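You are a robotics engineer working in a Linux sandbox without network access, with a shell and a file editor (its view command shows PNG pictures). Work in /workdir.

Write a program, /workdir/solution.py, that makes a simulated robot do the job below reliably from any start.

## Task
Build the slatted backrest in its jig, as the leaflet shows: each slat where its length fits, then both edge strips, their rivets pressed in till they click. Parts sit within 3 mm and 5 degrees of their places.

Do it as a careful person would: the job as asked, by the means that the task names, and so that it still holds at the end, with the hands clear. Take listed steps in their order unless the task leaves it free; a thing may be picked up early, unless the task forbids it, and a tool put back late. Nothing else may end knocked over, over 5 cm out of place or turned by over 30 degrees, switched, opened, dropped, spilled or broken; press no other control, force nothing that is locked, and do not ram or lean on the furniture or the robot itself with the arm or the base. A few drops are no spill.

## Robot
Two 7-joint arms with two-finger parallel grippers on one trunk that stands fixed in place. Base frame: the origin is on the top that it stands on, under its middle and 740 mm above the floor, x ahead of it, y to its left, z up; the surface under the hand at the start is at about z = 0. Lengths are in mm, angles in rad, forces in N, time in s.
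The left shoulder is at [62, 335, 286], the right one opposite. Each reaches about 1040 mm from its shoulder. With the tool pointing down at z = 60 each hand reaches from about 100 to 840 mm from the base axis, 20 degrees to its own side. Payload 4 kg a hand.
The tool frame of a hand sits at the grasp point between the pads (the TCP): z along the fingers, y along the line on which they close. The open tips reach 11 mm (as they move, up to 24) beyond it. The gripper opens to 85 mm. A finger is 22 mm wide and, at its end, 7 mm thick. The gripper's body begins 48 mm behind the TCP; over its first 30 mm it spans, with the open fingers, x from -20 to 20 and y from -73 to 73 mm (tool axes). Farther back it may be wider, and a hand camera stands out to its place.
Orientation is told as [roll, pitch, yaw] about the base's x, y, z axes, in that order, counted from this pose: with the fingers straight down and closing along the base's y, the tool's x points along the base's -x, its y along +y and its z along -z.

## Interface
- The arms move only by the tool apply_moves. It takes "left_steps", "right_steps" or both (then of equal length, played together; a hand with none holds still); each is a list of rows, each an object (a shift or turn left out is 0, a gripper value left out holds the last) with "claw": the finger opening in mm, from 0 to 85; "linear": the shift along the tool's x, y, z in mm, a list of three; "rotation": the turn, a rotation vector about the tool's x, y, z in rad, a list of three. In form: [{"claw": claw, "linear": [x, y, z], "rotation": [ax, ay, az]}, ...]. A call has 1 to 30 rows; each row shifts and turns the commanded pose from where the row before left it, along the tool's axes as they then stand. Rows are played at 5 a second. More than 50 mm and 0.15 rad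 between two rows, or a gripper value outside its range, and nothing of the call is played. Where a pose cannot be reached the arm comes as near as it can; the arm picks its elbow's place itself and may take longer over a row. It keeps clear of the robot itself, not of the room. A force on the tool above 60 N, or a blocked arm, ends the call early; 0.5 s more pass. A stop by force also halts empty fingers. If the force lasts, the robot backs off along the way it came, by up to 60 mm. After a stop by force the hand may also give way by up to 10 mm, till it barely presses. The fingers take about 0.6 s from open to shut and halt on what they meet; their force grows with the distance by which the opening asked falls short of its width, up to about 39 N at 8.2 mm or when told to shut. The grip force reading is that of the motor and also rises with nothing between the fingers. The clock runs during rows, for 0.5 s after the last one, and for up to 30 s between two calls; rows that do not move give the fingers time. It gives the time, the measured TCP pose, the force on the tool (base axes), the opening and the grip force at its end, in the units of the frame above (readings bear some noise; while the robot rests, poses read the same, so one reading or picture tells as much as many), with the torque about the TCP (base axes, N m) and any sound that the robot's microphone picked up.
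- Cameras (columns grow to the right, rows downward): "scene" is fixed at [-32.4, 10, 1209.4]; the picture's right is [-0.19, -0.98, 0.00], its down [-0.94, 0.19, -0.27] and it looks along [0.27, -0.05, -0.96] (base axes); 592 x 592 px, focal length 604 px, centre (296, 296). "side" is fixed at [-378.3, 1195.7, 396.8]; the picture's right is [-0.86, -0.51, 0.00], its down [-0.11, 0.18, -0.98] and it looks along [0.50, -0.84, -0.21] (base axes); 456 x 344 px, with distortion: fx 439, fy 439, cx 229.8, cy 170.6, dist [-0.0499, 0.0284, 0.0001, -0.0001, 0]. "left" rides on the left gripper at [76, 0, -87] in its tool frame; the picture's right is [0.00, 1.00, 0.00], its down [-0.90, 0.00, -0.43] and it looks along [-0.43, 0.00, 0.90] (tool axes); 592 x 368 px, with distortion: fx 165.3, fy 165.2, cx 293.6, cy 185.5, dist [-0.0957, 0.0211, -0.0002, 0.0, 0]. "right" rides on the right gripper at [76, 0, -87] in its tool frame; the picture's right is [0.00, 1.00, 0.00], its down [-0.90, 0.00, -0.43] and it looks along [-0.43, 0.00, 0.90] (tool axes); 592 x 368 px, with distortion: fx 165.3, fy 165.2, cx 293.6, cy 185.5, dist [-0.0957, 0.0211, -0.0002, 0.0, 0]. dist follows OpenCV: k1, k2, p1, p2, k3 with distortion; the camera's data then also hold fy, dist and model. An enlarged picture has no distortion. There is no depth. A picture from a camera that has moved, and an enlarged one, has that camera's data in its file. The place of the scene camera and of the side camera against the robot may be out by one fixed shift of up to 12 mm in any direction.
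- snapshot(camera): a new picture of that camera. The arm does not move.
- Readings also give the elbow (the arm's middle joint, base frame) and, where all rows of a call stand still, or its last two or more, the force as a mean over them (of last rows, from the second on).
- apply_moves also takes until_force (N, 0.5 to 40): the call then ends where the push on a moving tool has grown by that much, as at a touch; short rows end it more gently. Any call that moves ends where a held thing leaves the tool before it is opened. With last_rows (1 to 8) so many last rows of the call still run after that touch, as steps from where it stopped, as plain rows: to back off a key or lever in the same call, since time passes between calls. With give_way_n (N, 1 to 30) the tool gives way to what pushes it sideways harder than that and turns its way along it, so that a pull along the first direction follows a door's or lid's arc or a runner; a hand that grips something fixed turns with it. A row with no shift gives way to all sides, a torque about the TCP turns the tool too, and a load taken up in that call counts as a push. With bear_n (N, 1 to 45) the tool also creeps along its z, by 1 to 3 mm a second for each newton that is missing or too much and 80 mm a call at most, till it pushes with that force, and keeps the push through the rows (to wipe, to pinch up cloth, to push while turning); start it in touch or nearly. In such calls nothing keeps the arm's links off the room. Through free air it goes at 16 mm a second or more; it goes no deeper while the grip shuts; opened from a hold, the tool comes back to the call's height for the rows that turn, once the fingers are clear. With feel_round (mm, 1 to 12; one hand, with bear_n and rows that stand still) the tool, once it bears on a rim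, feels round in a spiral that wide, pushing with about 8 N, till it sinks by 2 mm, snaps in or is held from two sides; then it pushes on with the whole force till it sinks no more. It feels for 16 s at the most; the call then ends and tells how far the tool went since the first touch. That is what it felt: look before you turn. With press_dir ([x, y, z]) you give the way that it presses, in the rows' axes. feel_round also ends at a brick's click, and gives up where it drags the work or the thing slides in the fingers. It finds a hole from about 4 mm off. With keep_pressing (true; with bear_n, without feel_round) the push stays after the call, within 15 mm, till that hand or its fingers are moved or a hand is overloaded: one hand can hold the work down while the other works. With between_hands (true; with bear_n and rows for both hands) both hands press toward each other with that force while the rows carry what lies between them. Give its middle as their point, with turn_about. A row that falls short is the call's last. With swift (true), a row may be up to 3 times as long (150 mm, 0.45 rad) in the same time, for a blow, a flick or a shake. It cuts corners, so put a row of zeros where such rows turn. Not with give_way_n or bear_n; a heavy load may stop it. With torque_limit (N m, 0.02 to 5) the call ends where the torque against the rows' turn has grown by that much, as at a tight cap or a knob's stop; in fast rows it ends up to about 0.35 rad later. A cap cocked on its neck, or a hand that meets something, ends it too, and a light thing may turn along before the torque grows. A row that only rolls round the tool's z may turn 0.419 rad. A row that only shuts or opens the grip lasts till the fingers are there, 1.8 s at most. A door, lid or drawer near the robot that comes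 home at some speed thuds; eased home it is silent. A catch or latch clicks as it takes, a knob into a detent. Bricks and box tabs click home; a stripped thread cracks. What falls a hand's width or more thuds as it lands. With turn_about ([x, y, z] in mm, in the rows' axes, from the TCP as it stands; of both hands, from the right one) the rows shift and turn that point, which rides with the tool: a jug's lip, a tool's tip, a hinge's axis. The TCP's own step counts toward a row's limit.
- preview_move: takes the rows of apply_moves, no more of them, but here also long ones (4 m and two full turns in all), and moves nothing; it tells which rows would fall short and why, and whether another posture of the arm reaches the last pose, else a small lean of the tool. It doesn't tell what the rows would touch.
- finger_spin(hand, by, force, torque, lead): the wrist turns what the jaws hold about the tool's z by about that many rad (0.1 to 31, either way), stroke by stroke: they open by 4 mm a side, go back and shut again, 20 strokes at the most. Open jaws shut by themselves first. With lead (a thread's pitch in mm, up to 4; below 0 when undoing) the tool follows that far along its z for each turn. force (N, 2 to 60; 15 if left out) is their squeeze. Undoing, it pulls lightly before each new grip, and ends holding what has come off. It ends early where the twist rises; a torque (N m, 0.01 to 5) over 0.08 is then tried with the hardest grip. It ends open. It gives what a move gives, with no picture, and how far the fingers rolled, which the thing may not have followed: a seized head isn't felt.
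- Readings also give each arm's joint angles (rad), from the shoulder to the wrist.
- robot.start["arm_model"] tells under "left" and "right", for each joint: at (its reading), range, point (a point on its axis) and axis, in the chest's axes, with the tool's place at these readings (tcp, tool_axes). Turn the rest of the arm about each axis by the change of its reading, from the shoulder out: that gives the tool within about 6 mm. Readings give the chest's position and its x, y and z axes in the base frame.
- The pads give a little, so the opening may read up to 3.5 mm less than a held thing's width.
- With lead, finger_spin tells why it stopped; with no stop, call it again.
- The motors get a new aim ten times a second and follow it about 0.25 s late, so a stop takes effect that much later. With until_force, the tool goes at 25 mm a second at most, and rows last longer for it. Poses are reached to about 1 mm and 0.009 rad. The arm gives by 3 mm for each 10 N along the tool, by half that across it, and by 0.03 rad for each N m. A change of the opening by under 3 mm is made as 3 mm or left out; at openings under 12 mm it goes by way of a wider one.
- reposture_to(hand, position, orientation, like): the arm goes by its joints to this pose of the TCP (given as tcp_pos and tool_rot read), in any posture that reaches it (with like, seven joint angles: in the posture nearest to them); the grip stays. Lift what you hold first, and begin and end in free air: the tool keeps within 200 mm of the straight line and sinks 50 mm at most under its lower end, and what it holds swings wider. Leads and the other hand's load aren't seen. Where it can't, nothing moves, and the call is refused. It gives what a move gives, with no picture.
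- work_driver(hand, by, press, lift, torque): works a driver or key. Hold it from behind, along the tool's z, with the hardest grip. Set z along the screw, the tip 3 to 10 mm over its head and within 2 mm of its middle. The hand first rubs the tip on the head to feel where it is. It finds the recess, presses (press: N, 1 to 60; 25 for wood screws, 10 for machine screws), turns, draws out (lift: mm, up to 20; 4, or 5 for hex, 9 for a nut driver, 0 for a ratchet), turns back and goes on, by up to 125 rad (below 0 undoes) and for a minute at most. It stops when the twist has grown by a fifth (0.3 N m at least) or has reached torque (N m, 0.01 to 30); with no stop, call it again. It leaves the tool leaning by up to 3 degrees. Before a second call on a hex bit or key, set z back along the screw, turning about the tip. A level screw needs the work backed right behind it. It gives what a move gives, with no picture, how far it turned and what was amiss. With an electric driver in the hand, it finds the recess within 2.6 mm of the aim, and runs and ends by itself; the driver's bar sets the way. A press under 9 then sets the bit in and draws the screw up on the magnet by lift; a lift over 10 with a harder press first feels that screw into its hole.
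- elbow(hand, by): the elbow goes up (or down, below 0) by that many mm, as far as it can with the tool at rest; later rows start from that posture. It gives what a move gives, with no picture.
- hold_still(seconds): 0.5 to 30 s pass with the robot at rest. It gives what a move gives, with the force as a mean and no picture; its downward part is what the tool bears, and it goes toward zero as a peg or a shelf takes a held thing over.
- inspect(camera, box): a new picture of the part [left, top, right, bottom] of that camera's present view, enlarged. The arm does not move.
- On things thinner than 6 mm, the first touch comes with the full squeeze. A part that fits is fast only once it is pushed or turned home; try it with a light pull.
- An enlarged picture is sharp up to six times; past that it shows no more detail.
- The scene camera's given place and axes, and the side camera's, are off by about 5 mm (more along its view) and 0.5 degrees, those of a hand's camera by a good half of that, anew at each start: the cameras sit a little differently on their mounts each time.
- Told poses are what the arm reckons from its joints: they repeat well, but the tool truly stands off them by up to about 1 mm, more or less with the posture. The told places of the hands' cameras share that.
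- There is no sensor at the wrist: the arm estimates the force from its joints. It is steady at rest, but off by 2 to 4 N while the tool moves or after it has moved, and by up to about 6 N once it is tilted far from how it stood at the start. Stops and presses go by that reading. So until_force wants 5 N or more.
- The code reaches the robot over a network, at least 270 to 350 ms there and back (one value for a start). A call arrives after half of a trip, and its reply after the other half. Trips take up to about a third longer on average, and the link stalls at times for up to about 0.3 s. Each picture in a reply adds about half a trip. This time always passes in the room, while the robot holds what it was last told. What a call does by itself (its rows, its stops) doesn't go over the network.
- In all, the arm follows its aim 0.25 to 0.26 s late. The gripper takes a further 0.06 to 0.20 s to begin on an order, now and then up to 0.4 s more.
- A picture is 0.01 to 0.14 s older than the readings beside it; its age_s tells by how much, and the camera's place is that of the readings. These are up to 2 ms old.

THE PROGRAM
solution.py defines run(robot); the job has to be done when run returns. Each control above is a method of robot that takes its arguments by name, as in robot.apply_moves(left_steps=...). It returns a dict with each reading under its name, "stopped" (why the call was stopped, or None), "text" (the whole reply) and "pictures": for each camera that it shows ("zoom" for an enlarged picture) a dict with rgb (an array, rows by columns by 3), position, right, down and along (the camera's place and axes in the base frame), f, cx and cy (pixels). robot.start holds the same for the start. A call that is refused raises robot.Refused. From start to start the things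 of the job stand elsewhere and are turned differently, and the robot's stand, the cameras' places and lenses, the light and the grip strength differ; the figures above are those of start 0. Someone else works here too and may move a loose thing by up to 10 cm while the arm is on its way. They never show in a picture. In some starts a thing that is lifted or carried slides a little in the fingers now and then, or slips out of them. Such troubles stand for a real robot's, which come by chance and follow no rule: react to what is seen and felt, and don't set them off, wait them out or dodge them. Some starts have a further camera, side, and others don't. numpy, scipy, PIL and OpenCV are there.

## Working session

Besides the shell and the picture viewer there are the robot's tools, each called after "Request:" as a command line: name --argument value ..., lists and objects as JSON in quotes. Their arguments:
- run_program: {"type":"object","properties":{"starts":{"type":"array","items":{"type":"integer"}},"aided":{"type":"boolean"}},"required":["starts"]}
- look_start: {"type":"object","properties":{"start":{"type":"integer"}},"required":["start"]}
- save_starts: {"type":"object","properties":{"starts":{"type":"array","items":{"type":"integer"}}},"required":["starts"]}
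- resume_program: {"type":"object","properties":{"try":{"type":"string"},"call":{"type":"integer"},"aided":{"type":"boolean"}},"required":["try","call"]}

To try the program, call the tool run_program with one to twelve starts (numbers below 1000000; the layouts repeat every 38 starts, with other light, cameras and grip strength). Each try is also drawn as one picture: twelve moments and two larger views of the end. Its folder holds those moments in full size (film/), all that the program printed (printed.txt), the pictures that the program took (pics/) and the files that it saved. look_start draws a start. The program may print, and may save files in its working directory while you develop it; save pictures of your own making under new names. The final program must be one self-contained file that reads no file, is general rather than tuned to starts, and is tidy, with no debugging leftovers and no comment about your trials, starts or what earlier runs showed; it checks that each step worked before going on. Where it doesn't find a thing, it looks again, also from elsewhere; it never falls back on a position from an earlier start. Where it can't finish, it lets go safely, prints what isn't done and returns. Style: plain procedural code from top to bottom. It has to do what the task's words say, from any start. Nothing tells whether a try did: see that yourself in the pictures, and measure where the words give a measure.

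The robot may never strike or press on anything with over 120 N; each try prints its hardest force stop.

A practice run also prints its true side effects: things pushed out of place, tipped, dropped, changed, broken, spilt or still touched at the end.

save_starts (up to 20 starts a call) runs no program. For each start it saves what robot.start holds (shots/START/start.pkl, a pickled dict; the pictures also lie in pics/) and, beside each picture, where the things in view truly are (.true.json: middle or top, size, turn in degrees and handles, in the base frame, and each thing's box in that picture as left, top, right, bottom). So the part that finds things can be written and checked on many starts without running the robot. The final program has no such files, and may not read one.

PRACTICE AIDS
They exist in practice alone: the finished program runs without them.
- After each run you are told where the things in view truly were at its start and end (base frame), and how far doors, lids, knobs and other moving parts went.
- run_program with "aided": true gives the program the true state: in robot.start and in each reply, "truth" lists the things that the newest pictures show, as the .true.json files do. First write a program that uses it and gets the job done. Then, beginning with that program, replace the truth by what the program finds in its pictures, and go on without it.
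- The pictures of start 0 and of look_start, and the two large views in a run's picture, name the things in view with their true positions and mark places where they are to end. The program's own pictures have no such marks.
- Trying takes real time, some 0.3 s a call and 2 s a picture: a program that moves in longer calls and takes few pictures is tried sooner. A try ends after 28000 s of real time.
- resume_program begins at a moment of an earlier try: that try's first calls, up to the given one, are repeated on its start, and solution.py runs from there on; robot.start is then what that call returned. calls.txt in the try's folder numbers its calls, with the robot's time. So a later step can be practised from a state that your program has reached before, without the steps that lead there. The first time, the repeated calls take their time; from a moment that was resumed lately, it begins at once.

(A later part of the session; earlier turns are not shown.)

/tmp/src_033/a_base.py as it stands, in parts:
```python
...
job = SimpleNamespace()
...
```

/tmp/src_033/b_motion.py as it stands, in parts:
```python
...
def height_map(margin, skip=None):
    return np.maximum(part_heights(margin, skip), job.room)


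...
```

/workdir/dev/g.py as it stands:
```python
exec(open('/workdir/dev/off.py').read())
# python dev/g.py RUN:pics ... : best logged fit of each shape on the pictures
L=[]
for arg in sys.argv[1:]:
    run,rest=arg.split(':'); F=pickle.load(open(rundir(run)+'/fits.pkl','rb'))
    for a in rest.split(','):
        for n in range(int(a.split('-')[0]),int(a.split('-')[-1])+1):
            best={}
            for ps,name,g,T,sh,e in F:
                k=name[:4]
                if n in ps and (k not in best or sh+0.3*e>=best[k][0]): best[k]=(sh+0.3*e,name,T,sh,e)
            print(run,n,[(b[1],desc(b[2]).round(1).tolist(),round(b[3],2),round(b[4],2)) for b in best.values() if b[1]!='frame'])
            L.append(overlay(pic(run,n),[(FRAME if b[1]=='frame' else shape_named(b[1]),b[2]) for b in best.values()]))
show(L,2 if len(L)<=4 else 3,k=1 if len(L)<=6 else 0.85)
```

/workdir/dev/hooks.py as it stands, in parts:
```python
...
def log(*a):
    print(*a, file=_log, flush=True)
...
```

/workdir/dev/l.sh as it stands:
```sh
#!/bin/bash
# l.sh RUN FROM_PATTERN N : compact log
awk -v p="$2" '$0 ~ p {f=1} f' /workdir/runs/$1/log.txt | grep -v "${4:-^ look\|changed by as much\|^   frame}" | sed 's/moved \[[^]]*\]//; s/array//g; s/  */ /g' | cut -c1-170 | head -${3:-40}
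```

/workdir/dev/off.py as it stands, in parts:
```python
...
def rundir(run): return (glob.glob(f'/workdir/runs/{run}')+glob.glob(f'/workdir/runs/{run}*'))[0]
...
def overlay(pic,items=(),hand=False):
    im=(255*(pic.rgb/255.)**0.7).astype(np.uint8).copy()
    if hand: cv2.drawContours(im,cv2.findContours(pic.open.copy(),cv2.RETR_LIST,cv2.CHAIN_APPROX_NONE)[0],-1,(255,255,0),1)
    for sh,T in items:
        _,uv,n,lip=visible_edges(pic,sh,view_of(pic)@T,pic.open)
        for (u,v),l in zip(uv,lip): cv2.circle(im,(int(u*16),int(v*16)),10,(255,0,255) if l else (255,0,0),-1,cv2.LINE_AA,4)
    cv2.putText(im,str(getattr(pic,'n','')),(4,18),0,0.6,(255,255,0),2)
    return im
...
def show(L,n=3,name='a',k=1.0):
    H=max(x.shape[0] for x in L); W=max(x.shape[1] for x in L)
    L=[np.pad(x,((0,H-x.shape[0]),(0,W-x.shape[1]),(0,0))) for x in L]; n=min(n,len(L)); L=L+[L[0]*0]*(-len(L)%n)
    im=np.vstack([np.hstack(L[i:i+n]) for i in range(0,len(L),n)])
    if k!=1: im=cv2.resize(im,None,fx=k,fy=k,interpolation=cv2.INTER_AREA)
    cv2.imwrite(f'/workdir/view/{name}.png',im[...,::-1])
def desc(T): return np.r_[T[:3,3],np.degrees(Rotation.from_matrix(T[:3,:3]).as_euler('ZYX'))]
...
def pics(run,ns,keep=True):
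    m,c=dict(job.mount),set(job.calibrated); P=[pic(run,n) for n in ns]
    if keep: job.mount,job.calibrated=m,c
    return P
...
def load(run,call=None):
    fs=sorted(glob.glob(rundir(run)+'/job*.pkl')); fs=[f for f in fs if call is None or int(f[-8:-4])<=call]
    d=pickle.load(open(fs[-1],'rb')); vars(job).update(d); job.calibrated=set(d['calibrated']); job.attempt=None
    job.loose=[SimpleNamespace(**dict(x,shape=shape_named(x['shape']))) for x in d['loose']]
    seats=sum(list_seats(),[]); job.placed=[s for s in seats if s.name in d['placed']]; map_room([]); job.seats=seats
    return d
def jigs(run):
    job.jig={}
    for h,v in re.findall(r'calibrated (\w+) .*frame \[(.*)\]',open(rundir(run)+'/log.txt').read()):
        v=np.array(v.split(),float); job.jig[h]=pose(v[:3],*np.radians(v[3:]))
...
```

```bash
cd /workdir; dev/l.sh 033_start45 '== rivet 1 pic 129' 150 '^ look\|changed by as much\|^   frame\|plan\|fit strip'
```

```text
== rivet 1 pic 129 call 405 t 705.8
examined rivet [ 127.77 -156.4 7.97 28.04 -4.65 0.42] 0.99/1.00 cpu 1.0
 fit rivet pics [131] [ 127.91 -155.17 8.62 28.37 -3.22 0.4 ] 1.00/1.00
took rivet left cost 1.6/1.6 [ 132.58 -153.84 26.75 28.04 0. 180. ] open 26 width 14.8 46.1 t 736.6
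set down left cost 6.1/6.7 [585. 295. 25.62 30. 2.86 180. ] open 0 [579.16 291.54 7.98 30.11 -2.07 0.42] cpu 12.6 t 763.4
== rivet 1 pic 132 call 426 t 763.4
examined rivet [579.14 290.83 7.89 29.88 -2.89 0.01] 0.98/1.00 cpu 0.9
 fit rivet pics [134] [579. 290.99 8.81 29.91 -3.22 0. ] 1.00/1.00
took rivet left cost 1.0/1.0 [578.66 290.56 26.69 29.88 0. 180. ] open 26 width 14.8 45.1 t 783.0
set down left cost 4.4/5.1 [515. 225. 25.95 30. 5.73 180. ] open 0 [513.99 224.19 8.24 29.87 2.89 0.23] cpu 10.4 t 802.9
== rivet 1 pic 135 call 445 t 802.9
examined rivet [513.18 223.09 7.89 29.77 -2.89 -0.37] 0.97/1.00 cpu 0.9
 fit rivet pics [137] [513.56 223.37 8.75 29.91 -3.12 -0.37] 1.00/1.00
took rivet left cost 1.0/1.0 [512.71 222.81 26.69 29.77 0. 180. ] open 26 width 14.8 45.3 t 819.6
set down left cost 4.8/5.9 [585. 470. 26.27 60. 8.59 180. ] open 0 [583.32 468.12 8.14 60.19 5.82 -0.25] cpu 10.8 t 840.5
== rivet 1 pic 138 call 462 t 840.5
examined rivet [ 145.88 -228.73 7.86 94.87 -2.25 0.12] 0.97/1.00 cpu 1.1
 fit rivet pics [140] [ 144.11 -226.65 7.17 94.54 -2.75 0.13] 1.00/1.00
took rivet right cost 2.0/2.2 [ 145.42 -223.29 26.24 94.87 31.51 180. ] open 26 width 14.8 45.5 t 868.8
set down right cost 4.7/5.2 [ 340. -400. 27.07 -90. 31.51 180. ] open 0 [ 339.82 -394.31 8.53 -90.22 -2.13 0.12] cpu 9.3 t 892.8
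== rivet 1 pic 141 call 481 t 892.8
examined rivet [ 339.85 -395.83 8.29 -89.87 16.35 0.16] 1.00/1.00 cpu 0.9
 fit rivet pics [143] [ 341.8 -395.99 9.59 -89.76 17.34 0.19] 0.98/1.00
took rivet left cost 1.2/1.5 [ 339.82 -383.74 26.46 -89.87 -33.65 180. ] open 26 width 14.5 45.9 t 919.0
 fit rivet pics [144] [ 472.78 -120.68 58.84 179.51 88.7 104.45] 0.95/1.00
 fit rivet pics [145] [ 467.34 -118.74 65.12 100.79 89.53 25.74] 0.99/1.00
 touch True [ 470.9 -102.9 68.3] [ 0.5 -3.9 0.5]
 fit rivet pics [146] [ 467.68 -117.24 50.84 -87.05 89.22 -162.07] 0.97/1.00
 touch True [ 478.3 -105.7 60.2] [ 0.3 -3. 1. ]
 fit rivet pics [147] [ 473.83 -120.05 38.28 55.66 89.42 55.66] 0.42/1.00
!!!! rivet 1 the rivet does not stand in its hole pic 148 t 950.0
== rivet 1 pic 148 call 512 t 950.0
examined rivet [ 472.42 -121.57 39.28 65.58 -83.92 -65.58] 0.81/1.00 cpu 0.9
 fit rivet pics [150] [ 472.29 -121.52 39.32 63.02 -82.66 -63.03] 0.76/1.00
took rivet left cost 1.0/1.0 [ 472.39 -121.62 57.56 65.58 0. 180. ] open 26 width 15.1 45.8 t 974.2
set down left cost 9.8/10.5 [515. 225. 24.9 30. 0. 180. ] open 0 [515.65 224.63 15.02 30. -83.92 -65.58] cpu 11.3 t 999.6
== rivet 1 pic 151 call 530 t 999.6
examined rivet [518.23 225.27 18.03 -99.59 -82.78 63.71] 1.00/1.00 cpu 0.9
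 fit rivet pics [153] [ 518.39 224.42 19.6 -102.2 -80.57 66.29] 0.85/1.00
took rivet left cost 1.0/1.0 [ 518.24 225.34 36.31 -99.59 0. -180. ] open 26 width 14.8 45.2 t 1024.8
 reply 1038.5 ['stopped (left hand): the held thing left the tool; the commanded pose is now the measured one']
!! travel Setback: the part slipped out of the fingers pic 154 t 1038.5
!! set_down Setback: the part slipped out of the fingers pic 154 t 1038.5
!!!! rivet 1 the part slipped out of the fingers pic 154 t 1038.5
== rivet 1 pic 154 call 545 t 1038.5
 part rivet [492.5 288.07 6.95 160.35 0. 0. ] 0.5 0.0
 part rivet [515.44 426.29 6.95 109.18 0. 0. ] 0.49 0.0
 part rivet [583.73 461.79 6.95 98.41 0. 0. ] 0.48 0.0
 part rivet [ 97.56 -152.63 6.95 164.22 0. 0. ] 0.5 0.0
examined rivet [ 93.46 -150.75 7.8 -137.41 -0.98 0.08] 1.00/1.00 cpu 1.1
 fit rivet pics [158] [ 93.61 -150.79 9.11 -137.39 -3.75 0.08] 1.00/1.00
took rivet left cost 1.4/1.4 [ 96.9 -147.59 26.22 -137.41 -17.19 180. ] open 26 width 14.8 36.4 t 1067.8
set down left cost 4.6/5.2 [445. 400. 26.29 120. -8.59 180. ] open 0 [444.36 401.74 8.58 120.16 7.84 0.2 ] cpu 8.4 t 1096.7
== rivet 1 pic 159 call 569 t 1096.7
examined rivet [445.34 405.76 8.3 125.52 17.19 1.63] 1.00/1.00 cpu 1.0
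 fit rivet pics [161] [445.87 404.97 8.19 125.41 17.28 1.6 ] 0.99/1.00
took rivet left cost 1.1/2.2 [452.75 395.38 26.13 125.52 -40.81 180. ] open 26 width 14.5 45.4 t 1119.0
 fit rivet pics [162] [ 472.14 -117.86 58.68 97.88 89.81 -6.92] 1.00/1.00
 fit rivet pics [163] [ 467.67 -122.17 65.91 36.98 89.88 -67.82] 1.00/1.00
 touch True [ 465.8 -113.1 70.7] [-1.7 -2.9 -0.1]
 fit rivet pics [164] [ 468.89 -122.41 52.35 146.54 89.86 41.74] 1.00/1.00
 touch False [ 470.4 -108.4 59. ] [-2.2 -5.2 0.7]
 fit rivet pics [165] [ 473.75 -121.13 36.52 -23.3 86.85 -23.3 ] 0.69/1.00
== rivet 2 pic 166 call 609 t 1153.1
examined rivet [ 487.97 290.15 5.7 118.89 -89.59 -118.89] 0.98/1.00 cpu 0.9
 fit rivet pics [168] [ 487.28 289.62 6.16 -164.74 -89.6 164.74] 0.97/1.00
took rivet left cost 1.4/1.4 [487.97 290.15 25.98 118.89 0. 180. ] open 26 width 14.8 45.5 t 1179.1
set down left cost 6.2/10.2 [480. 295. 25.42 120. 2.86 180. ] open 0 [ 480.61 293.93 5.25 118.02 -86.5 -117.01] cpu 5.7 t 1193.6
== rivet 2 pic 169 call 627 t 1193.6
examined rivet [ 480.48 294.24 5.7 124.97 -89.37 -123.97] 0.96/1.00 cpu 0.9
 fit rivet pics [171] [ 480.97 293.95 5.75 -129.4 -89.72 130.41] 0.96/1.00
took rivet left cost 1.0/1.0 [ 480.45 294.29 24.25 -145.03 0. -180. ] open 26 width 14.8 45.3 t 1225.5
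set down left cost 7.6/12.7 [445. 225. 23.68 90. -54.43 180. ] open 0 [445.54 240.3 12.83 -89.18 -35.51 -34.21] cpu 4.0 t 1254.8
== rivet 2 pic 172 call 647 t 1254.8
examined rivet [444.31 229.67 8.31 -91.01 17.3 -0.3 ] 1.00/1.00 cpu 1.0
 fit rivet pics [174] [444.6 230.3 9.72 -90.8 18.11 -0.24] 1.00/1.00
took rivet left cost 1.2/2.1 [444.52 241.46 26.67 -91.01 -32.7 180. ] open 26 width 14.5 45.8 t 1290.0
 fit rivet pics [175] [ 251.65 -158.16 60.11 30.45 88.29 -29.57] 1.00/1.00
 fit rivet pics [176] [ 258.38 -160.62 65.43 -23.28 89.87 -83.29] 0.97/1.00
 touch True [ 265.3 -148.3 67. ] [ 1.4 -2.4 -0.1]
 fit rivet pics [177] [ 258. -161.08 50.97 39.29 89.79 -20.67] 0.99/1.00
 touch False [ 259.5 -145.6 57.1] [-1.8 -4.9 1.3]
 fit rivet pics [178] [ 252.47 -158.58 36.75 -114.17 88.38 -114.17] 0.71/1.00
== rivet 3 pic 179 call 682 t 1324.7
examined rivet [513.27 430.3 7.83 59.9 -1.66 -0.01] 1.00/1.00 cpu 1.0
 fit rivet pics [181] [513.33 430.75 9.02 60.06 -3.1 -0.02] 1.00/1.00
took rivet left cost 1.0/1.0 [513. 429.82 26.64 59.9 0. 180. ] open 26 width 14.8 45.9 t 1349.3
set down left cost 5.5/5.5 [515. 435. 26.27 60. 8.59 180. ] open 0 [513.49 433.4 8.22 59.91 6.99 -0.13] cpu 9.4 t 1367.7
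== rivet 3 pic 182 call 702 t 1367.7
examined rivet [515.35 431.53 8.03 58.08 -6.07 0.44] 0.98/1.00 cpu 0.9
 fit rivet pics [184] [515.72 431.93 9.03 59.12 -3.54 0.35] 1.00/1.00
took rivet left cost 1.0/1.0 [515.07 431.07 26.79 58.08 0. 180. ] open 26 width 14.8 45.9 t 1383.6
set down left cost 7.2/7.2 [515. 435. 25.88 60. 5.73 180. ] open 0 [514.11 434.15 8.27 60.06 -0.57 0.67] cpu 11.0 t 1403.9
== rivet 3 pic 185 call 718 t 1403.9
examined rivet [514.09 433.12 7.81 59.93 -1.27 -0.01] 0.99/1.00 cpu 1.0
 fit rivet pics [187] [514.22 433.42 8.7 60.17 -3.06 -0.02] 1.00/1.00
took rivet left cost 1.0/1.0 [513.82 432.65 26.63 59.93 0. 180. ] open 26 width 14.8 46.0 t 1425.0
 reply 1438.2 ['stopped (left hand): the held thing left the tool; the commanded pose is now the measured one']
!! travel Setback: the part slipped out of the fingers pic 188 t 1438.2
!! set_down Setback: the part slipped out of the fingers pic 188 t 1438.2
!!!! rivet 3 the part slipped out of the fingers pic 188 t 1438.2
== rivet 3 pic 188 call 735 t 1438.2
 part rivet [598.15 330.1 6.95 55.41 0. 0. ] 0.5 0.0
 part rivet [581.73 463.01 6.95 35.66 0. 0. ] 0.47 0.0
examined rivet [598.44 332.51 7.91 74.46 -3.38 0.03] 0.98/1.00 cpu 1.0
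 fit rivet pics [192] [598.25 332.93 8.76 74.36 -3.28 0.04] 1.00/1.00
took rivet left cost 1.0/1.0 [598.29 331.98 26.71 74.46 0. 180. ] open 26 width 14.8 45.6 t 1468.3
set down left cost 6.5/7.1 [585. 295. 25.92 30. 5.73 180. ] open 0 [584.08 294.11 8.94 30.18 2.3 -0.08] cpu 10.9 t 1489.9
== rivet 3 pic 193 call 761 t 1489.9
examined rivet [584.89 292.37 7.89 29.19 -2.89 0.04] 0.97/1.00 cpu 1.0
 fit rivet pics [195] [585.15 292.58 8.84 29.29 -3.26 0.04] 1.00/1.00
took rivet left cost 1.0/1.0 [584.41 292.1 26.69 29.19 0. 180. ] open 26 width 14.8 45.9 t 1511.1
set down left cost 3.5/7.5 [410. 330. 25.95 90. 5.73 180. ] open 0 [410.33 328.49 8.24 89.88 2.78 -0.07] cpu 10.1 t 1532.3
== rivet 3 pic 196 call 782 t 1532.3
examined rivet [410.97 327.36 7.89 89.81 -2.81 -0.07] 0.95/1.00 cpu 1.0
 fit rivet pics [198] [410.74 327.56 8.74 90.02 -3.23 -0.08] 1.00/1.00
took rivet left cost 1.0/1.0 [410.97 326.81 26.69 89.81 0. 180. ] open 26 width 14.8 46.1 t 1553.3
set down left cost 2.9/7.5 [340. 260. 26.6 90. 11.46 180. ] open 0 [339.54 257.72 8.26 89.87 8.59 0.1 ] cpu 10.6 t 1573.9
== rivet 3 pic 199 call 802 t 1573.9
examined rivet [339.77 258.37 8.3 88.43 17.42 1.76] 0.99/1.00 cpu 1.1
 fit rivet pics [201] [338.9 259.09 7.95 88.43 17.47 1.76] 1.00/1.00
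took rivet right cost 1.2/1.8 [339.45 246.62 26.7 88.43 -32.58 180. ] open 26 width 14.8 45.5 t 1603.8
 fit rivet pics [202] [ 473.11 90.5 60.68 159.97 88.64 -110.02] 1.00/1.00
 fit rivet pics [203] [ 464.73 90.34 65.39 108.41 89.87 -161.58] 1.00/1.00
 touch True [465.2 78. 67.8] [-1.6 1.1 0.2]
 fit rivet pics [204] [465.2 90.94 51.39 75.9 89.47 165.94] 1.00/1.00
 touch False [472.5 76.3 57.6] [-3.3 -0.5 4.4]
 fit rivet pics [205] [472.24 91.01 36.67 50.96 88.96 50.96] 0.60/1.00
== rivet 4 pic 206 call 831 t 1633.7
examined rivet [583.12 465.97 7.82 60. -1.33 -0. ] 0.99/1.00 cpu 0.9
 fit rivet pics [208] [582.06 465.49 7.01 59.83 -3.14 0.01] 1.00/1.00
took rivet right cost 2.0/3.9 [575.85 453.38 24.58 60. -51.33 180. ] open 26 width 14.8 45.9 t 1670.0
 fit rivet pics [209] [252. 128.23 60.47 -52.85 88.93 7.05] 1.00/1.00
 fit rivet pics [210] [256.66 131.11 64.93 79.51 89.88 139.38] 1.00/1.00
 touch True [264.9 118.5 64.1] [-0.3 1.7 0.9]
 fit rivet pics [211] [257.34 131.67 51.14 55.45 89.82 115.32] 1.00/1.00
 touch True [258.6 114.1 57.4] [0.7 1.4 0.1]
 fit rivet pics [212] [ 250.71 128.21 37.12 -111.5 88.73 -111.5 ] 0.43/1.00
!!!! rivet 4 the rivet does not stand in its hole pic 213 t 1705.4
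== rivet 4 pic 213 call 872 t 1705.4
examined rivet [250.28 129.89 39.89 -66.24 86.19 -66.24] 0.86/1.00 cpu 1.2
== press rivet 1 pic 215 call 876 t 1713.7
 touch True [ 473.3 -120.8 65.3] [ 2.1 -1.9 -1.1]
 reply 1748.3 ['heard: snap']
pressed rivet 1 left cost 0.0/0.0 [ 473.11 -120.45 64.61 45. 0. 180. ] open 0 t 1750.4
== press rivet 2 pic 215 call 892 t 1750.4
 touch True [ 251. -158.8 65.4] [1.3 1.8 0.8]
 reply 1766.9 ['heard: snap']
pressed rivet 2 left cost 0.0/0.0 [ 251.12 -158.31 64.61 0. 0. 180. ] open 0 t 1768.8
== press rivet 3 pic 215 call 903 t 1768.8
```

```bash
cd /workdir; dev/l.sh 033_start43 '== rivet 4' 60 '^ look\|changed by as much\|^   frame\|plan\|fit strip'; echo; grep -A12 '== press rivet 2' runs/033_start43/log.txt | cut -c1-150 | head -40;  echo; dev/l.sh 033_start46 '== slat 3' 22; dev/l.sh 033_start46 '== slat 5' 50 '^ look\|changed by as much\|plan'
```

```text
== rivet 4 pic 197 call 622 t 999.3
examined rivet [ 248.8 694.67 8.03 -162.64 -6.22 -0.19] 0.76/1.00 cpu 1.1
!!!! rivet 4 no hand gets a grip on the part pic 199 t 1011.3
== rivet 4 pic 199 call 628 t 1011.3
examined rivet [ 479.78 -483.21 7.89 -81.12 -2.92 -0.07] 1.00/1.00 cpu 1.1
 fit rivet pics [201] [ 480.51 -484.36 7.04 -80.83 -3.39 -0.09] 1.00/1.00
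took rivet left cost 2.0/2.4 [ 477.46 -468.4 24.24 -81.12 -52.92 180. ] open 26 width 14.4 36.0 t 1059.4
 fit rivet pics [202] [ 252.03 130.82 59.99 -165.53 88.42 -45.26] 0.95/1.00
 fit rivet pics [203] [ 258.1 124.43 66.34 71.77 89.69 -168.05] 0.96/1.00
 touch True [248.2 109.5 64.6] [ 0.1 -1. 1.8]
 fit rivet pics [204] [259.27 125.84 50.36 -96.01 89.31 24.22] 0.96/1.00
 touch True [241.6 112.3 55.4] [ 0.2 -1.2 2.6]
 fit rivet pics [205] [252.09 127.82 36.39 78.49 86.7 78.49] 0.76/1.00
== press rivet 1 pic 206 call 663 t 1086.3
 touch False [ 472. -121.6 65.4] [ 0.8 -2.9 5.5]
 reply 1107.8 ['heard: snap']
pressed rivet 1 left cost 0.0/0.0 [ 471.92 -120.88 64.7 67.5 0. -180. ] open 0 t 1109.6
== press rivet 2 pic 206 call 674 t 1109.6
 touch True [ 249.8 -158. 72.3] [ 2.7 -1.7 2.5]
!! press_rivet Setback: the rivet did not click pic 206 t 1132.2
!!!! rivet 2 the rivet did not click
== press rivet 2 pic 206 call 690 t 1132.2
 touch True [ 249.7 -158.4 71.9] [-0.1 -2.8 1.8]
 reply 1148.9 ['heard: snap']
pressed rivet 2 left cost 0.0/0.0 [ 249.77 -157.73 64.7 22.5 0. 180. ] open 0 t 1150.7
== press rivet 3 pic 206 call 703 t 1150.7
 touch True [472.4 91. 65.6] [ 1.2 -3.3 2.4]
 reply 1163.2 ['heard: snap']
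pressed rivet 3 left cost 0.0/0.0 [ 472.83 91.32 64.7 67.5 0. -180. ] open 0 t 1164.8
== press rivet 4 pic 206 call 711 t 1164.8
 touch True [250.6 130. 65.1] [-0.8 1.2 1.7]
 reply 1189.9 ['heard: snap']
pressed rivet 4 right cost 0.0/0.0 [250.99 130.07 64.7 0. 0. 180. ] open 0 t 1191.5

== press rivet 2 pic 206 call 674 t 1109.6
   reply 1117.9 ["stopped in row 8 (left hand): the force on the tool changed by as much as was asked; the commanded pose now lies on the row's line, 
   touch True [ 249.8 -158.    72.3] [ 2.7 -1.7  2.5]
!! press_rivet Setback: the rivet did not click pic 206 t 1132.2
!!!! rivet 2 the rivet did not click
== press rivet 2 pic 206 call 690 t 1132.2
   reply 1139.6 ["stopped in row 8 (left hand): the force on the tool changed by as much as was asked; the commanded pose now lies on the row's line, 
   touch True [ 249.7 -158.4   71.9] [-0.1 -2.8  1.8]
   reply 1148.9 ['heard: snap']
pressed rivet 2 left cost 0.0/0.0 [ 249.77 -157.73   64.7    22.5     0.    180.  ] open 0 t 1150.7
== press rivet 3 pic 206 call 703 t 1150.7
   reply 1159.7 ["stopped in row 14 (left hand): the force on the tool changed by as much as was asked; the commanded pose now lies on the row's line,
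   touch True [472.4  91.   65.6] [ 1.2 -3.3  2.4]
   reply 1163.2 ['heard: snap']
pressed rivet 3 left cost 0.0/0.0 [ 472.83   91.32   64.7    67.5     0.   -180.  ] open 0 t 1164.8
== press rivet 4 pic 206 call 711 t 1164.8
  plan right [array([ 400., -330.,  340.,   -1.,    0.,  180.]), array([251., 130.,  74.,   0.,   0., 180.])] 0.1
   reply 1185.2 ["stopped in row 14 (right hand): the force on the tool changed by as much as was asked; the commanded pose now lies on the row's line

== slat 3 pic 36 call 99 t 214.7
 misfit [488.2 -15.88] [-371.8 18.37 -15.88 -86.41 0. 0. ]
 fit slat2 pics [36, 37] [ 372.18 -387.03 0.93 3.67 0.34 -0.21] 0.99/1.00
!! take Setback: the fingers found nothing pic 38 t 232.8
!!!! slat 3 the fingers found nothing pic 38 t 232.8
== slat 3 pic 38 call 109 t 234.0
 part slat2 [ 291.8 -396.26 0.3 3.72 0. 0. ] 0.82 1.0
 part slat5 [ 424.09 -337.1 0.3 0.99 0. 0. ] 0.78 0.96
 part strip [ 347.33 -436.97 0.3 178.56 0. 0. ] 1.0 1.0
 part slat6 [293.7 260.73 0.3 175.01 0. 0. ] 0.85 0.98
 part slat3 [387.26 202.05 0.3 3.7 0. 0. ] 0.78 0.95
 part slat4 [303.17 354.62 0.3 0.8 0. 0. ] 0.89 0.95
 part strip [366.35 412. 0.3 176.12 0. 0. ] 0.98 1.0
 part rivet [ 443.65 -495.99 6.95 178.23 0. 0. ] 0.5 0.0
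 part rivet [ 359.98 -559.88 6.95 117.76 0. 0. ] 0.5 0.0
 part rivet [ 251.09 -216.9 11.49 100.85 0. 0. ] 0.4 0.0
 part rivet [ 240.58 -191.67 26.63 20.36 0. 0. ] 0.36 0.0
 part rivet [ 154.65 -126.55 6.95 125.21 0. 0. ] 0.5 0.0
 misfit [496.61 -15.88] [-380.3 97.91 -15.88 -86.37 0. 0. ]
 fit slat2 pics [40, 41] [ 293.63 -395.29 0.72 3.79 0.42 -0.08] 0.98/1.00
took slat2 right cost 1.0/1.0 [ 307.4 -395.25 45.42 3.72 8.59 180. ] open 33 width 20.0 43.2 t 256.8
 plan right [([389., -0., 109., 90., 9., 180.]), ([389., -0., 84., 90., 9., 180.])] 0.1
== slat 5 pic 62 call 179 t 333.1
 misfit [500.52 -15.88] [368.7 29.71 -15.88 -89.18 0. 0. ]
 fit slat4 pics [62, 63] [303.67 355.28 1.4 0.84 0.4 -0.24] 0.99/1.00
took slat4 left cost 1.0/1.0 [318.8 354.84 45.52 0.8 8.59 180. ] open 33 width 20.0 42.8 t 351.2
 fit slat4 pics [64, 65] [332.77 -14.93 38.53 90.08 0.58 -0.03] 0.97/1.00
 frame [360.6 -14.26 24.07 -0.05 0.04 -0.01] 0.4
 misfit [ 0.7 23.27] [-0.69 -0.17 21.94 0.13 0.57 -0.07]
 fit slat4 pics [66, 67] [333.02 -14.32 26.96 90.02 0.01 -0.26] 0.97/0.92
 frame [360.38 -13.85 24.02 -0.19 0.04 -0.09] 0.4
 misfit [ 1.13 10.59] [-0.56 -0.63 10.42 0.21 -0.07 -0.3 ]
 touch True [332.8 2.2 62.9] [ 1.4 -1.1 -0.4]
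 fit slat4 pics [68, 69] [332.6 -13.76 17.76 90.03 0.23 0.15] 0.97/0.96
 frame [360.82 -18.87 24.09 -0.08 0.02 -0.08] 0.5
 misfit [5.08 1.5 ] [5.07 0.22 1.16 0.12 0.14 0.14]
 fit slat4 pics [70, 71] [332.19 -13.15 26.38 90.05 0.15 -0.02] 0.98/0.96
 frame [360.31 -13.27 23.61 -0.03 0.02 -0.01] 0.4
 misfit [ 0.33 10.57] [ 0.1 0.12 10.25 0.09 0.13 -0.04]
 touch True [332.6 2.4 62.9] [ 1. -0.9 -1.2]
 fit slat4 pics [72, 73] [332.15 -13.51 17.41 90.03 0.31 -0.06] 0.99/1.00
 frame [360.4 -18.55 23.91 -0.05 0.01 -0.08] 0.4
 misfit [5.02 1.54] [ 5.02 0.25 1.01 0.08 0.23 -0.07]
 fit slat4 pics [74, 75] [331.99 -13.12 26.63 90.04 0.25 -0.01] 0.98/0.96
 frame [360.34 -13.26 23.7 -0.03 0.01 -0.01] 0.5
 misfit [ 1.4 11. ] [ 0.12 1.24 10.43 0.07 0.24 -0.02]
 fit slat4 pics [76, 77] [332.88 -13.26 26.19 90.05 0.17 -0.06] 0.95/0.77
 frame [360.22 -13.09 23.5 -0.03 0.01 -0.02] 0.5
 misfit [ 0.42 10.53] [-0.18 0.24 10.18 0.07 0.15 -0.06]
 touch True [333.3 2.7 67.2] [ 1. -2.1 -0.8]
 fit slat4 pics [78, 79] [333.2 -12.64 21.33 89.91 -1.37 -0.2 ] 1.00/1.00
 frame [360.61 -18.46 24.03 -0.09 0.01 -0.08] 0.4
 misfit [5.82 8.18] [ 5.78 -0.58 4.81 0. -1.44 -0.21]
 fit slat4 pics [80, 81] [333.53 -11.66 26.29 89.89 -1.4 -0.23] 1.00/1.00
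 frame [360.5 -13.05 23.87 -0.02 0.06 -0.03] 0.5
 misfit [ 1.24 13.23] [ 0.48 -1.03 9.9 -0.09 -1.43 -0.28]
 fit slat4 pics [82, 83] [332.85 -12.3 26.15 89.85 -0.12 0.16] 1.00/1.00
 frame [359.9 -13.35 23.63 -0.18 0.02 -0. ] 0.4
 misfit [ 1.01 10.3 ] [ 0.07 -0.95 10.01 0.03 -0.12 0.13]
 touch True [333. 3.3 62.8] [ 1.1 -2.3 0.1]
 fit slat4 pics [84, 85] [332.53 -12.91 17.39 89.93 0.3 0.13] 0.97/0.85
 frame [360.31 -18.35 24.05 -0.03 0.02 -0.07] 0.5
 misfit [5.44 1.38] [ 5.44 -0.21 0.84 -0.04 0.23 0.11]
 fit slat4 pics [86, 87] [332.23 -12.9 26.77 89.97 0.41 0.12] 0.98/0.96
 frame [360.19 -12.91 23.87 -0.01 0.05 0. ] 0.5
 misfit [ 0.98 11.33] [ 0. -0.94 10.37 -0.02 0.41 0.08]
 touch True [331.3 3.3 67.6] [ 1.2 -1.9 0.5]
 fit slat4 pics [88, 89] [330.99 -11.96 21.66 90.43 -1.4 -0.08] 0.99/1.00
 frame [360.07 -18.63 23.94 -0.1 0. -0.06] 0.5
 misfit [6.67 8.63] [ 6.62 1.09 5.22 0.53 -1.46 -0.08]
 fit slat4 pics [90, 91] [330.41 -11.78 26.11 90.41 -1.14 -0.21] 0.99/1.00
 frame [359.76 -13.36 24.18 -0.19 0.08 -0.07] 0.5
```

```bash
cd /workdir; grep calibrated runs/033_start46/log.txt; python dev/g.py 033_start46:66-69
```

```text
calibrated left [-3.23  0.09  2.45 -0.17 -0.13 -0.41] frame [360.97 -15.5   23.69   0.02   0.     0.  ]
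calibrated right [-2.71  1.25 -0.73  0.4   0.25 -0.13] frame [360.36 -16.    23.68   0.05   0.     0.  ]
033_start46 66 [('slat4', [333.0, -14.3, 27.0, 90.0, 0.0, -0.3], np.float64(0.97), np.float64(0.92))]
033_start46 67 [('slat4', [333.0, -14.3, 27.0, 90.0, 0.0, -0.3], np.float64(0.97), np.float64(0.92))]
033_start46 68 [('slat4', [332.6, -13.8, 17.8, 90.0, 0.2, 0.2], np.float64(0.97), np.float64(0.96))]
033_start46 69 [('slat4', [332.6, -13.8, 17.8, 90.0, 0.2, 0.2], np.float64(0.97), np.float64(0.96))]
```

View /workdir/view/a.png

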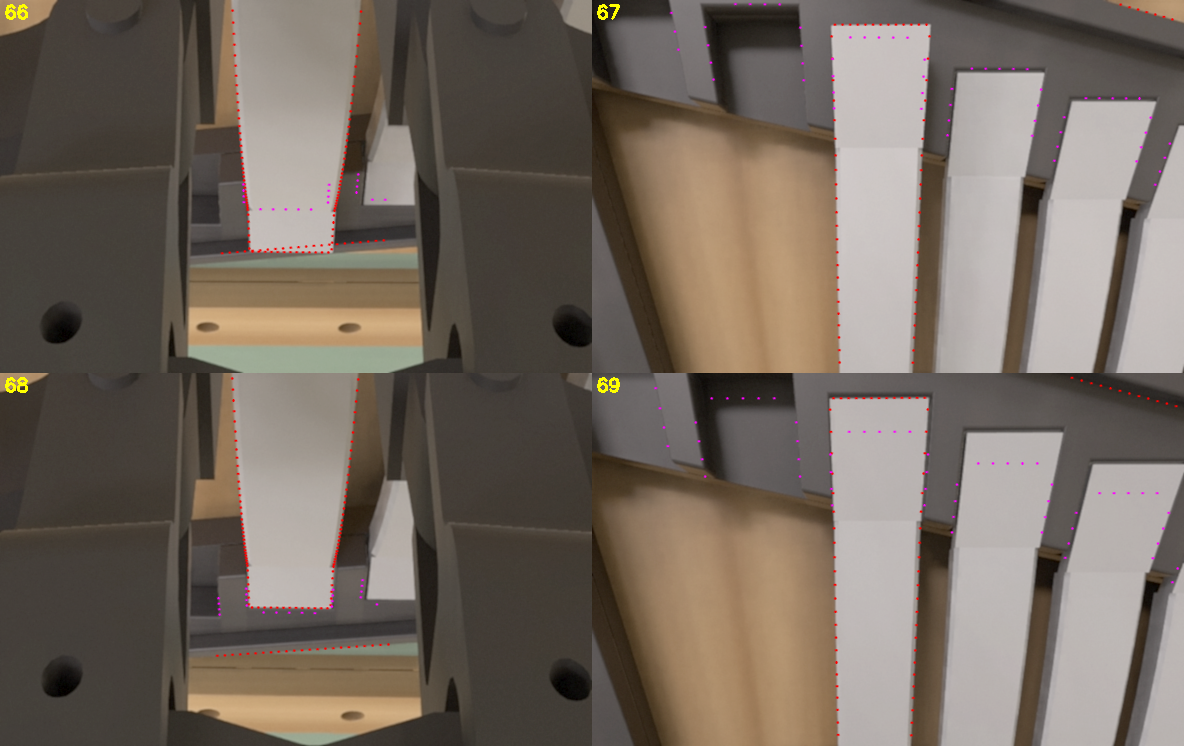

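```bash
cd /workdir; cat > /tmp/fr.py <<'E'
exec(open('/workdir/dev/off.py').read())
for r in sorted(glob.glob('/workdir/runs/033_*')):
    run=r.split('/')[-1]; F=pickle.load(open(r+'/fits.pkl','rb')); jigs(run)
    groups={}
    for ps,name,g,T,sh,e in F:
        if name=='frame' and len(ps)==2: groups.setdefault(tuple(ps),[]).append((T,sh))
    fr=[np.array(v.split(),float) for v in re.findall(r'   frame \[(.*)\]',open(r+'/log.txt').read())]
    fr=np.array(fr); med=np.median(fr[:,:2],0) if len(fr) else 0
    if not len(fr): continue
    d=fr[:,:2]-med; big=[(i,d[i].round(1).tolist()) for i in range(len(d)) if norm(d[i])>2]
    print(run,len(fr),'multi',sum(len(v)>1 for v in groups.values()),'med',med.round(1),'jig',{h:(j[:2,3]-med).round(1).tolist() for h,j in job.jig.items()},'sd',d.std(0).round(2),big[:8])
    if run.endswith('46'):
        for k in ((68,69),(72,73)): print([(desc(T)[:2].round(1).tolist(),round(s,2)) for T,s in groups[k]])
E
python /tmp/fr.py
```

```text
033_start40 19 multi 8 med [361.  -15.3] jig {'left': [-0.4, -0.7], 'right': [0.3, -0.4]} sd [0.3  0.56] []
033_start41 54 multi 13 med [362.9 -14.6] jig {'left': [-0.7, -0.4], 'right': [0.1, -0.4]} sd [0.81 0.61] [(51, [-2.1, 0.8])]
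033_start42 33 multi 5 med [361.4 -15.9] jig {'left': [0.0, 0.2], 'right': [-0.9, 0.1]} sd [0.57 0.44] []
033_start43 63 multi 11 med [361.5 -15.4] jig {'left': [-0.2, -0.1], 'right': [-1.3, 0.4]} sd [0.9  0.53] []
033_start44 47 multi 23 med [361.5 -15.3] jig {'left': [-0.3, -0.3], 'right': [0.6, 0.4]} sd [0.39 1.39] [(19, [0.0, 2.7]), (21, [0.2, 2.6]), (26, [-0.1, 3.0]), (28, [-0.6, 2.7]), (30, [-0.6, 2.7]), (31, [-0.8, 2.5]), (32, [-0.9, 2.6]), (41, [0.5, 2.2])]
033_start45 41 multi 11 med [361.9 -14.3] jig {'left': [0.8, -1.3], 'right': [-0.7, -0.4]} sd [0.64 0.62] [(26, [1.5, -1.5]), (28, [1.3, -1.8]), (29, [1.5, -1.7])]
033_start46 75 multi 48 med [360.6 -15.1] jig {'left': [0.4, -0.4], 'right': [-0.2, -0.9]} sd [0.94 1.82] [(19, [0.2, -3.8]), (21, [-0.2, -3.4]), (23, [-0.4, 2.0]), (24, [0.0, -3.4]), (25, [-0.1, 2.1]), (27, [-0.3, -3.2]), (28, [-0.4, 2.2]), (29, [-0.5, -3.5])]
[([360.7, -13.4], np.float64(0.56)), ([360.8, -15.5], np.float64(0.44)), ([360.5, -15.5], np.float64(0.34)), ([360.8, -16.3], np.float64(0.4)), ([360.8, -14.6], np.float64(0.43)), ([361.3, -15.4], np.float64(0.34)), ([360.3, -17.1], np.float64(0.24)), ([360.7, -14.7], np.float64(0.4)), ([362.2, -16.3], np.float64(0.0)), ([361.4, -14.6], np.float64(0.31)), ([358.4, -15.6], np.float64(0.0)), ([360.8, -18.9], np.float64(0.64)), ([360.8, -13.3], np.float64(0.6)), ([363.5, -15.3], np.float64(0.0)), ([358.2, -16.8], np.float64(0.0)), ([358.5, -14.8], np.float64(0.0)), ([360.7, -18.9], np.float64(0.67)), ([360.6, -13.3], np.float64(0.55)), ([361.4, -18.6], np.float64(0.55)), ([362.0, -13.3], np.float64(0.27)), ([363.6, -16.9], np.float64(0.02)), ([363.6, -14.5], np.float64(0.0))]
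[([360.4, -13.1], np.float64(0.57)), ([360.4, -15.3], np.float64(0.41)), ([360.1, -15.2], np.float64(0.32)), ([360.3, -17.0], np.float64(0.34)), ([360.4, -14.4], np.float64(0.42)), ([361.9, -15.2], np.float64(0.02)), ([360.3, -17.1], np.float64(0.28)), ([360.3, -14.3], np.float64(0.35)), ([362.0, -17.5], np.float64(0.37)), ([361.7, -14.3], np.float64(0.04)), ([358.3, -15.4], np.float64(0.0)), ([360.4, -18.6], np.float64(0.68)), ([360.4, -13.1], np.float64(0.57)), ([363.3, -15.1], np.float64(0.02)), ([358.2, -16.6], np.float64(0.0)), ([358.4, -14.5], np.float64(0.0)), ([360.3, -18.6], np.float64(0.65)), ([360.4, -13.1], np.float64(0.57)), ([362.2, -18.8], np.float64(0.35)), ([362.0, -13.1], np.float64(0.25)), ([363.6, -17.7], np.float64(0.35)), ([363.6, -14.2], np.float64(0.0))]
033_start47 65 multi 17 med [361.7 -15.1] jig {'left': [-0.3, -0.1], 'right': [-1.7, 0.1]} sd [0.91 0.58] [(0, [-2.5, 1.2]), (1, [-2.2, 0.9]), (2, [-1.8, 1.0]), (3, [-1.9, 1.1]), (12, [-1.7, 1.2]), (13, [-1.9, 1.4]), (21, [-2.1, 1.1]), (22, [-2.3, 1.0])]
033_start48 24 multi 7 med [360.9 -14.8] jig {'left': [0.5, -0.6], 'right': [-0.1, -0.4]} sd [0.67 0.51] []
033_start49 56 multi 14 med [361.3 -14.4] jig {'left': [-0.1, -0.0], 'right': [0.3, 0.2]} sd [0.68 0.33] []
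033_start50 37 multi 8 med [ 361.2 -114.7] jig {'left': [0.2, 0.2], 'right': [-0.6, -0.4]} sd [0.63 0.71] []
033_start54 21 multi 9 med [360.6 -15.3] jig {'left': [0.9, 0.4], 'right': [0.0, -0.5]} sd [0.78 0.46] [(15, [3.5, 0.0])]
```

```bash
cd /workdir; grep -n '!!!!' runs/033_start44/log.txt | head; dev/l.sh 033_start44 '== slat 5' 64 '^ look\|changed by as much\|plan'
```

```text
184:!!!! slat 5 the part does not go into its seat pic 89 t 407.2
209:!!!! slat 5 the part slipped out of the fingers pic 97 t 454.4
286:!!!! strip 1 the fingers found nothing pic 125 t 577.2
316:!!!! strip 2 no hand gets a grip on the part pic 137 t 626.2
330:!!!! strip 2 no hand gets a grip on the part pic 143 t 658.6
344:!!!! strip 2 no hand gets a grip on the part pic 149 t 692.3
358:!!!! strip 2 no hand gets a grip on the part pic 155 t 725.9
372:!!!! strip 2 no hand gets a grip on the part pic 161 t 759.5
386:!!!! strip 2 no hand gets a grip on the part pic 167 t 793.0
400:!!!! strip 2 no hand gets a grip on the part pic 173 t 826.5
== slat 5 pic 59 call 156 t 289.5
 misfit [529.98 -15.66] [397.8 54.25 -15.66 89.34 0. 0. ]
 fit slat4 pics [59, 60] [277.91 383.81 0.97 179.65 -0.31 0.21] 1.00/1.00
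took slat4 left cost 1.0/1.1 [292.54 383.61 45.52 -0.31 8.59 180. ] open 33 width 20.1 48.7 t 307.2
 fit slat4 pics [61, 62] [335.11 -13.42 39.44 90.44 -0.25 -0.08] 0.91/1.00
 frame [361.55 -15.81 24.02 -0.01 0.04 0.02] 0.5
 misfit [ 2.59 23.44] [ 2.39 -1.55 22.9 0.45 -0.23 -0.11]
 fit slat4 pics [63, 64] [333.94 -15.64 26.69 89.92 -0.21 -0.05] 0.87/0.92
 frame [361.68 -16.29 23.48 -0.04 0.02 0.01] 0.5
 misfit [ 0.64 11.15] [ 0.64 -0.26 10.7 -0.05 -0.19 -0.07]
 touch True [332.2 -33.1 61.7] [ 1. -0.3 -2. ]
 fit slat4 pics [65, 66] [333.72 -16.86 16.79 89.93 -0.34 -0.01] 0.91/1.00
 frame [361.54 -12.65 24.06 0.04 0.04 0.05] 0.4
 misfit [4.2 0.89] [-4.2 -0.19 0.22 -0.11 -0.29 -0.05]
 fit slat4 pics [67, 68] [333.83 -16.65 26.79 89.93 -0.28 -0.08] 0.89/0.96
 frame [361.58 -16.33 23.92 -0.01 0.01 0.06] 0.5
 misfit [ 0.38 10.87] [-0.33 -0.24 10.36 -0.06 -0.22 -0.09]
 touch True [332.8 -33.2 61.6] [ 0.1 -0.2 -2.4]
 fit slat4 pics [69, 70] [334.3 -17.04 17.05 89.98 -0.35 0.06] 0.90/1.00
 frame [361.75 -12.74 24.21 -0. 0.03 0.08] 0.4
 misfit [4.31 0.95] [-4.31 -0.55 0.34 -0.02 -0.26 0.03]
 fit slat4 pics [71, 72] [333.54 -16.63 27.68 89.93 -0.32 0.07] 0.89/1.00
 frame [361.84 -16.63 24.13 -0.02 0.03 0.07] 0.4
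 misfit [ 1.3 11.63] [-0. 1.2 11.04 -0.04 -0.26 0.04]
 fit slat4 pics [73, 74] [333.73 -16.66 27.47 89.92 -0.36 0.09] 0.89/1.00
 frame [361.73 -16.66 23.44 -0.02 0.01 0. ] 0.4
 misfit [ 1.04 12.34] [-0.01 0.91 11.52 -0.06 -0.35 0.08]
 touch True [332.6 -32.9 65.6] [0.3 0.2 0.2]
 fit slat4 pics [75, 76] [334.54 -16.2 21.01 89.9 -1.68 -0.39] 0.92/1.00
 frame [361.85 -14.31 24.29 -0.03 0.01 0.12] 0.4
 misfit [1.96 7.87] [-1.91 -0.7 4.21 -0.08 -1.57 -0.4 ]
 fit slat4 pics [77, 78] [334.27 -16.42 27.23 90.02 -1.48 -0.36] 0.90/1.00
 frame [361.62 -16.83 24.09 0.05 0. 0.07] 0.4
 misfit [ 0.71 13.93] [-0.46 -0.65 10.64 -0.02 -1.41 -0.37]
 touch True [331.9 -31.5 61.9] [ 1.5 -1.5 -1.7]
 fit slat4 pics [79, 80] [333.27 -15.83 17.18 89.9 -0.35 -0.03] 0.89/1.00
 frame [361.41 -12.33 24.21 -0.09 0.04 0.04] 0.4
 misfit [3.55 1.17] [-3.55 0.13 0.45 -0.01 -0.31 -0.06]
 fit slat4 pics [81, 82] [333.24 -15.59 26.89 89.89 -0.32 -0.06] 0.88/0.96
 frame [361.39 -15.93 23.87 -0.11 -0. 0.07] 0.5
 misfit [ 0.76 11.12] [ 0.29 -0.75 10.52 0. -0.25 -0.06]
 touch True [331.5 -30.8 61.8] [ 0.2 -1.3 3.1]
 fit slat4 pics [83, 84] [332.77 -14.92 16.89 89.88 -0.26 -0.09] 0.90/1.00
 frame [360.93 -12.64 24.33 -0.12 0.02 0.06] 0.5
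 misfit [2.35 0.51] [-2.35 0.16 0.05 0. -0.2 -0.11]
 fit slat4 pics [85, 86] [332.74 -14.99 27.93 89.88 -0.33 -0.09] 0.88/1.00
 frame [360.74 -15.32 23.96 -0.14 -0.01 0.12] 0.5
 misfit [ 1.18 11.97] [ 1.17 0. 11.47 0.02 -0.21 -0.08]
 touch True [331.6 -31.4 61.9] [ 0.9 0. -1.7]
 fit slat4 pics [87, 88] [333.1 -15.58 17.07 89.87 -0.33 -0.06] 0.91/1.00
 frame [360.92 -12.65 24.49 -0.11 0.04 0.1 ] 0.5
 misfit [3. 0.6] [-3. -0.2 0.06 -0.01 -0.23 -0.1 ]
!!!! slat 5 the part does not go into its seat pic 89 t 407.2
set down left cost 3.3/4.8 [165. 50. 46.66 -90. 5.73 180. ] open 0 [166.05 65.18 1.78 90.13 0.36 0.17] cpu 1.7 t 418.6
== slat 5 pic 89 call 258 t 418.6
 part slat6 [403.82 269.79 0.3 178.76 0. 0. ] 0.82 1.0
 part slat4 [164.2 66.03 0.3 90.05 0. 0. ] 0.75 0.97
 part slat5 [ 394.82 -344.94 0.3 -179.89 0. 0. ] 0.8 0.96
 part strip [ 345.84 -449.48 -0.19 179.79 0.02 -7.41] 0.94 0.94
 part strip [220.91 451.3 0.3 178.97 0. 0. ] 1.0 1.0
 part rivet [ 182.44 -109.44 6.95 6.58 0. 0. ] 0.46 0.0
 part rivet [ 185.32 -347.14 6.95 65.81 0. 0. ] 0.5 0.0
 part rivet [ 252.08 -562.47 6.95 157.43 0. 0. ] 0.5 0.0
 misfit [169.27 -15.66] [ 78.29 168.88 -15.66 0.17 0. 0. ]
```

```bash
cd /workdir; grep -h -o 'examined rivet.*' runs/0[23]*/log.txt | awk '{print $(NF-2)}' | cut -d/ -f1 | sort | uniq -c | awk '{printf "%s:%s ", $2, $1}'; echo; grep -H 'examined rivet' runs/0[23]*/log.txt | awk '{split($(NF-2),a,"/"); if (a[1]<0.92) print}' | sed 's/  */ /g' | cut -c6-130;  python dev/g.py 033_start43:197,198
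```

```text
0.76:1 0.81:1 0.86:2 0.92:1 0.93:2 0.94:1 0.95:3 0.96:13 0.97:20 0.98:39 0.99:51 1.00:30 
021_start0/log.txt:examined rivet [ 258.42 -272.09 8.22 81.75 12.3 0.44] 0.86/1.00 cpu 1.1
033_start43/log.txt:examined rivet [ 248.8 694.67 8.03 -162.64 -6.22 -0.19] 0.76/1.00 cpu 1.1
033_start45/log.txt:examined rivet [ 472.42 -121.57 39.28 65.58 -83.92 -65.58] 0.81/1.00 cpu 0.9
033_start45/log.txt:examined rivet [250.28 129.89 39.89 -66.24 86.19 -66.24] 0.86/1.00 cpu 1.2
033_start43 197 [('rivet', [248.8, 694.7, 8.0, -162.6, -6.2, -0.2], np.float64(0.76), 1.0)]
033_start43 198 [('rivet', [248.8, 694.7, 8.0, -162.6, -6.2, -0.2], np.float64(0.76), 1.0)]
```

View /workdir/view/a.png

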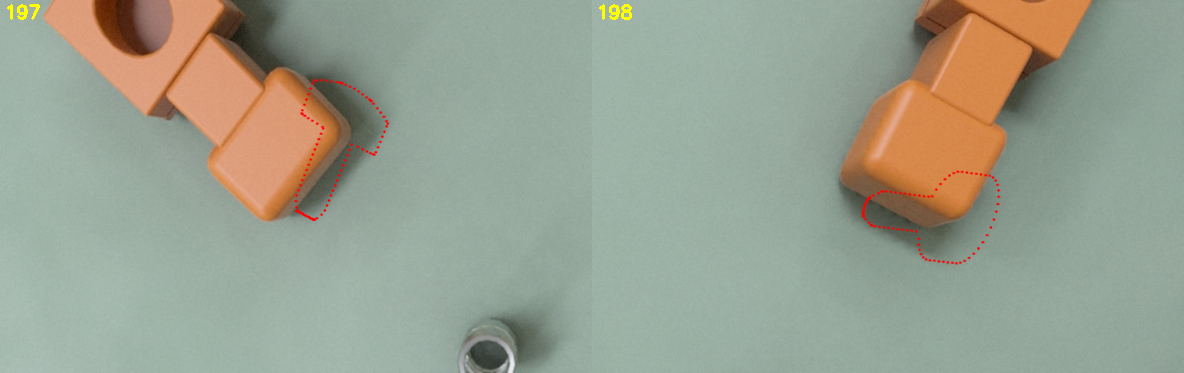

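```bash
cd /workdir; for s in 42 44 48 50; do grep 'examined strip' runs/033_start$s/log.txt | tail -1; done; cat > /tmp/v1.py <<'E'
exec(open('/workdir/dev/off.py').read())
L=[]
for run in ('033_start42','033_start44','033_start50'):
    d=load(run); jigs(run)
    t=open(rundir(run)+'/log.txt').read()
    n=int(re.findall(r'no hand gets a grip on the part pic (\d+)',t)[0])
    P=pics(run,[n-1,n+1]); L+=[overlay(p) for p in P]
    h=np.maximum(height_map(0),0)[1200+150:1200+750,300:900]
    im=np.clip(h**0.5*14,0,255).astype(np.uint8)[::-1]; L.append(cv2.resize(np.dstack([im]*3),(372,372)))
show(L,3)
E
python /tmp/v1.py
```

```text
(no output)
```

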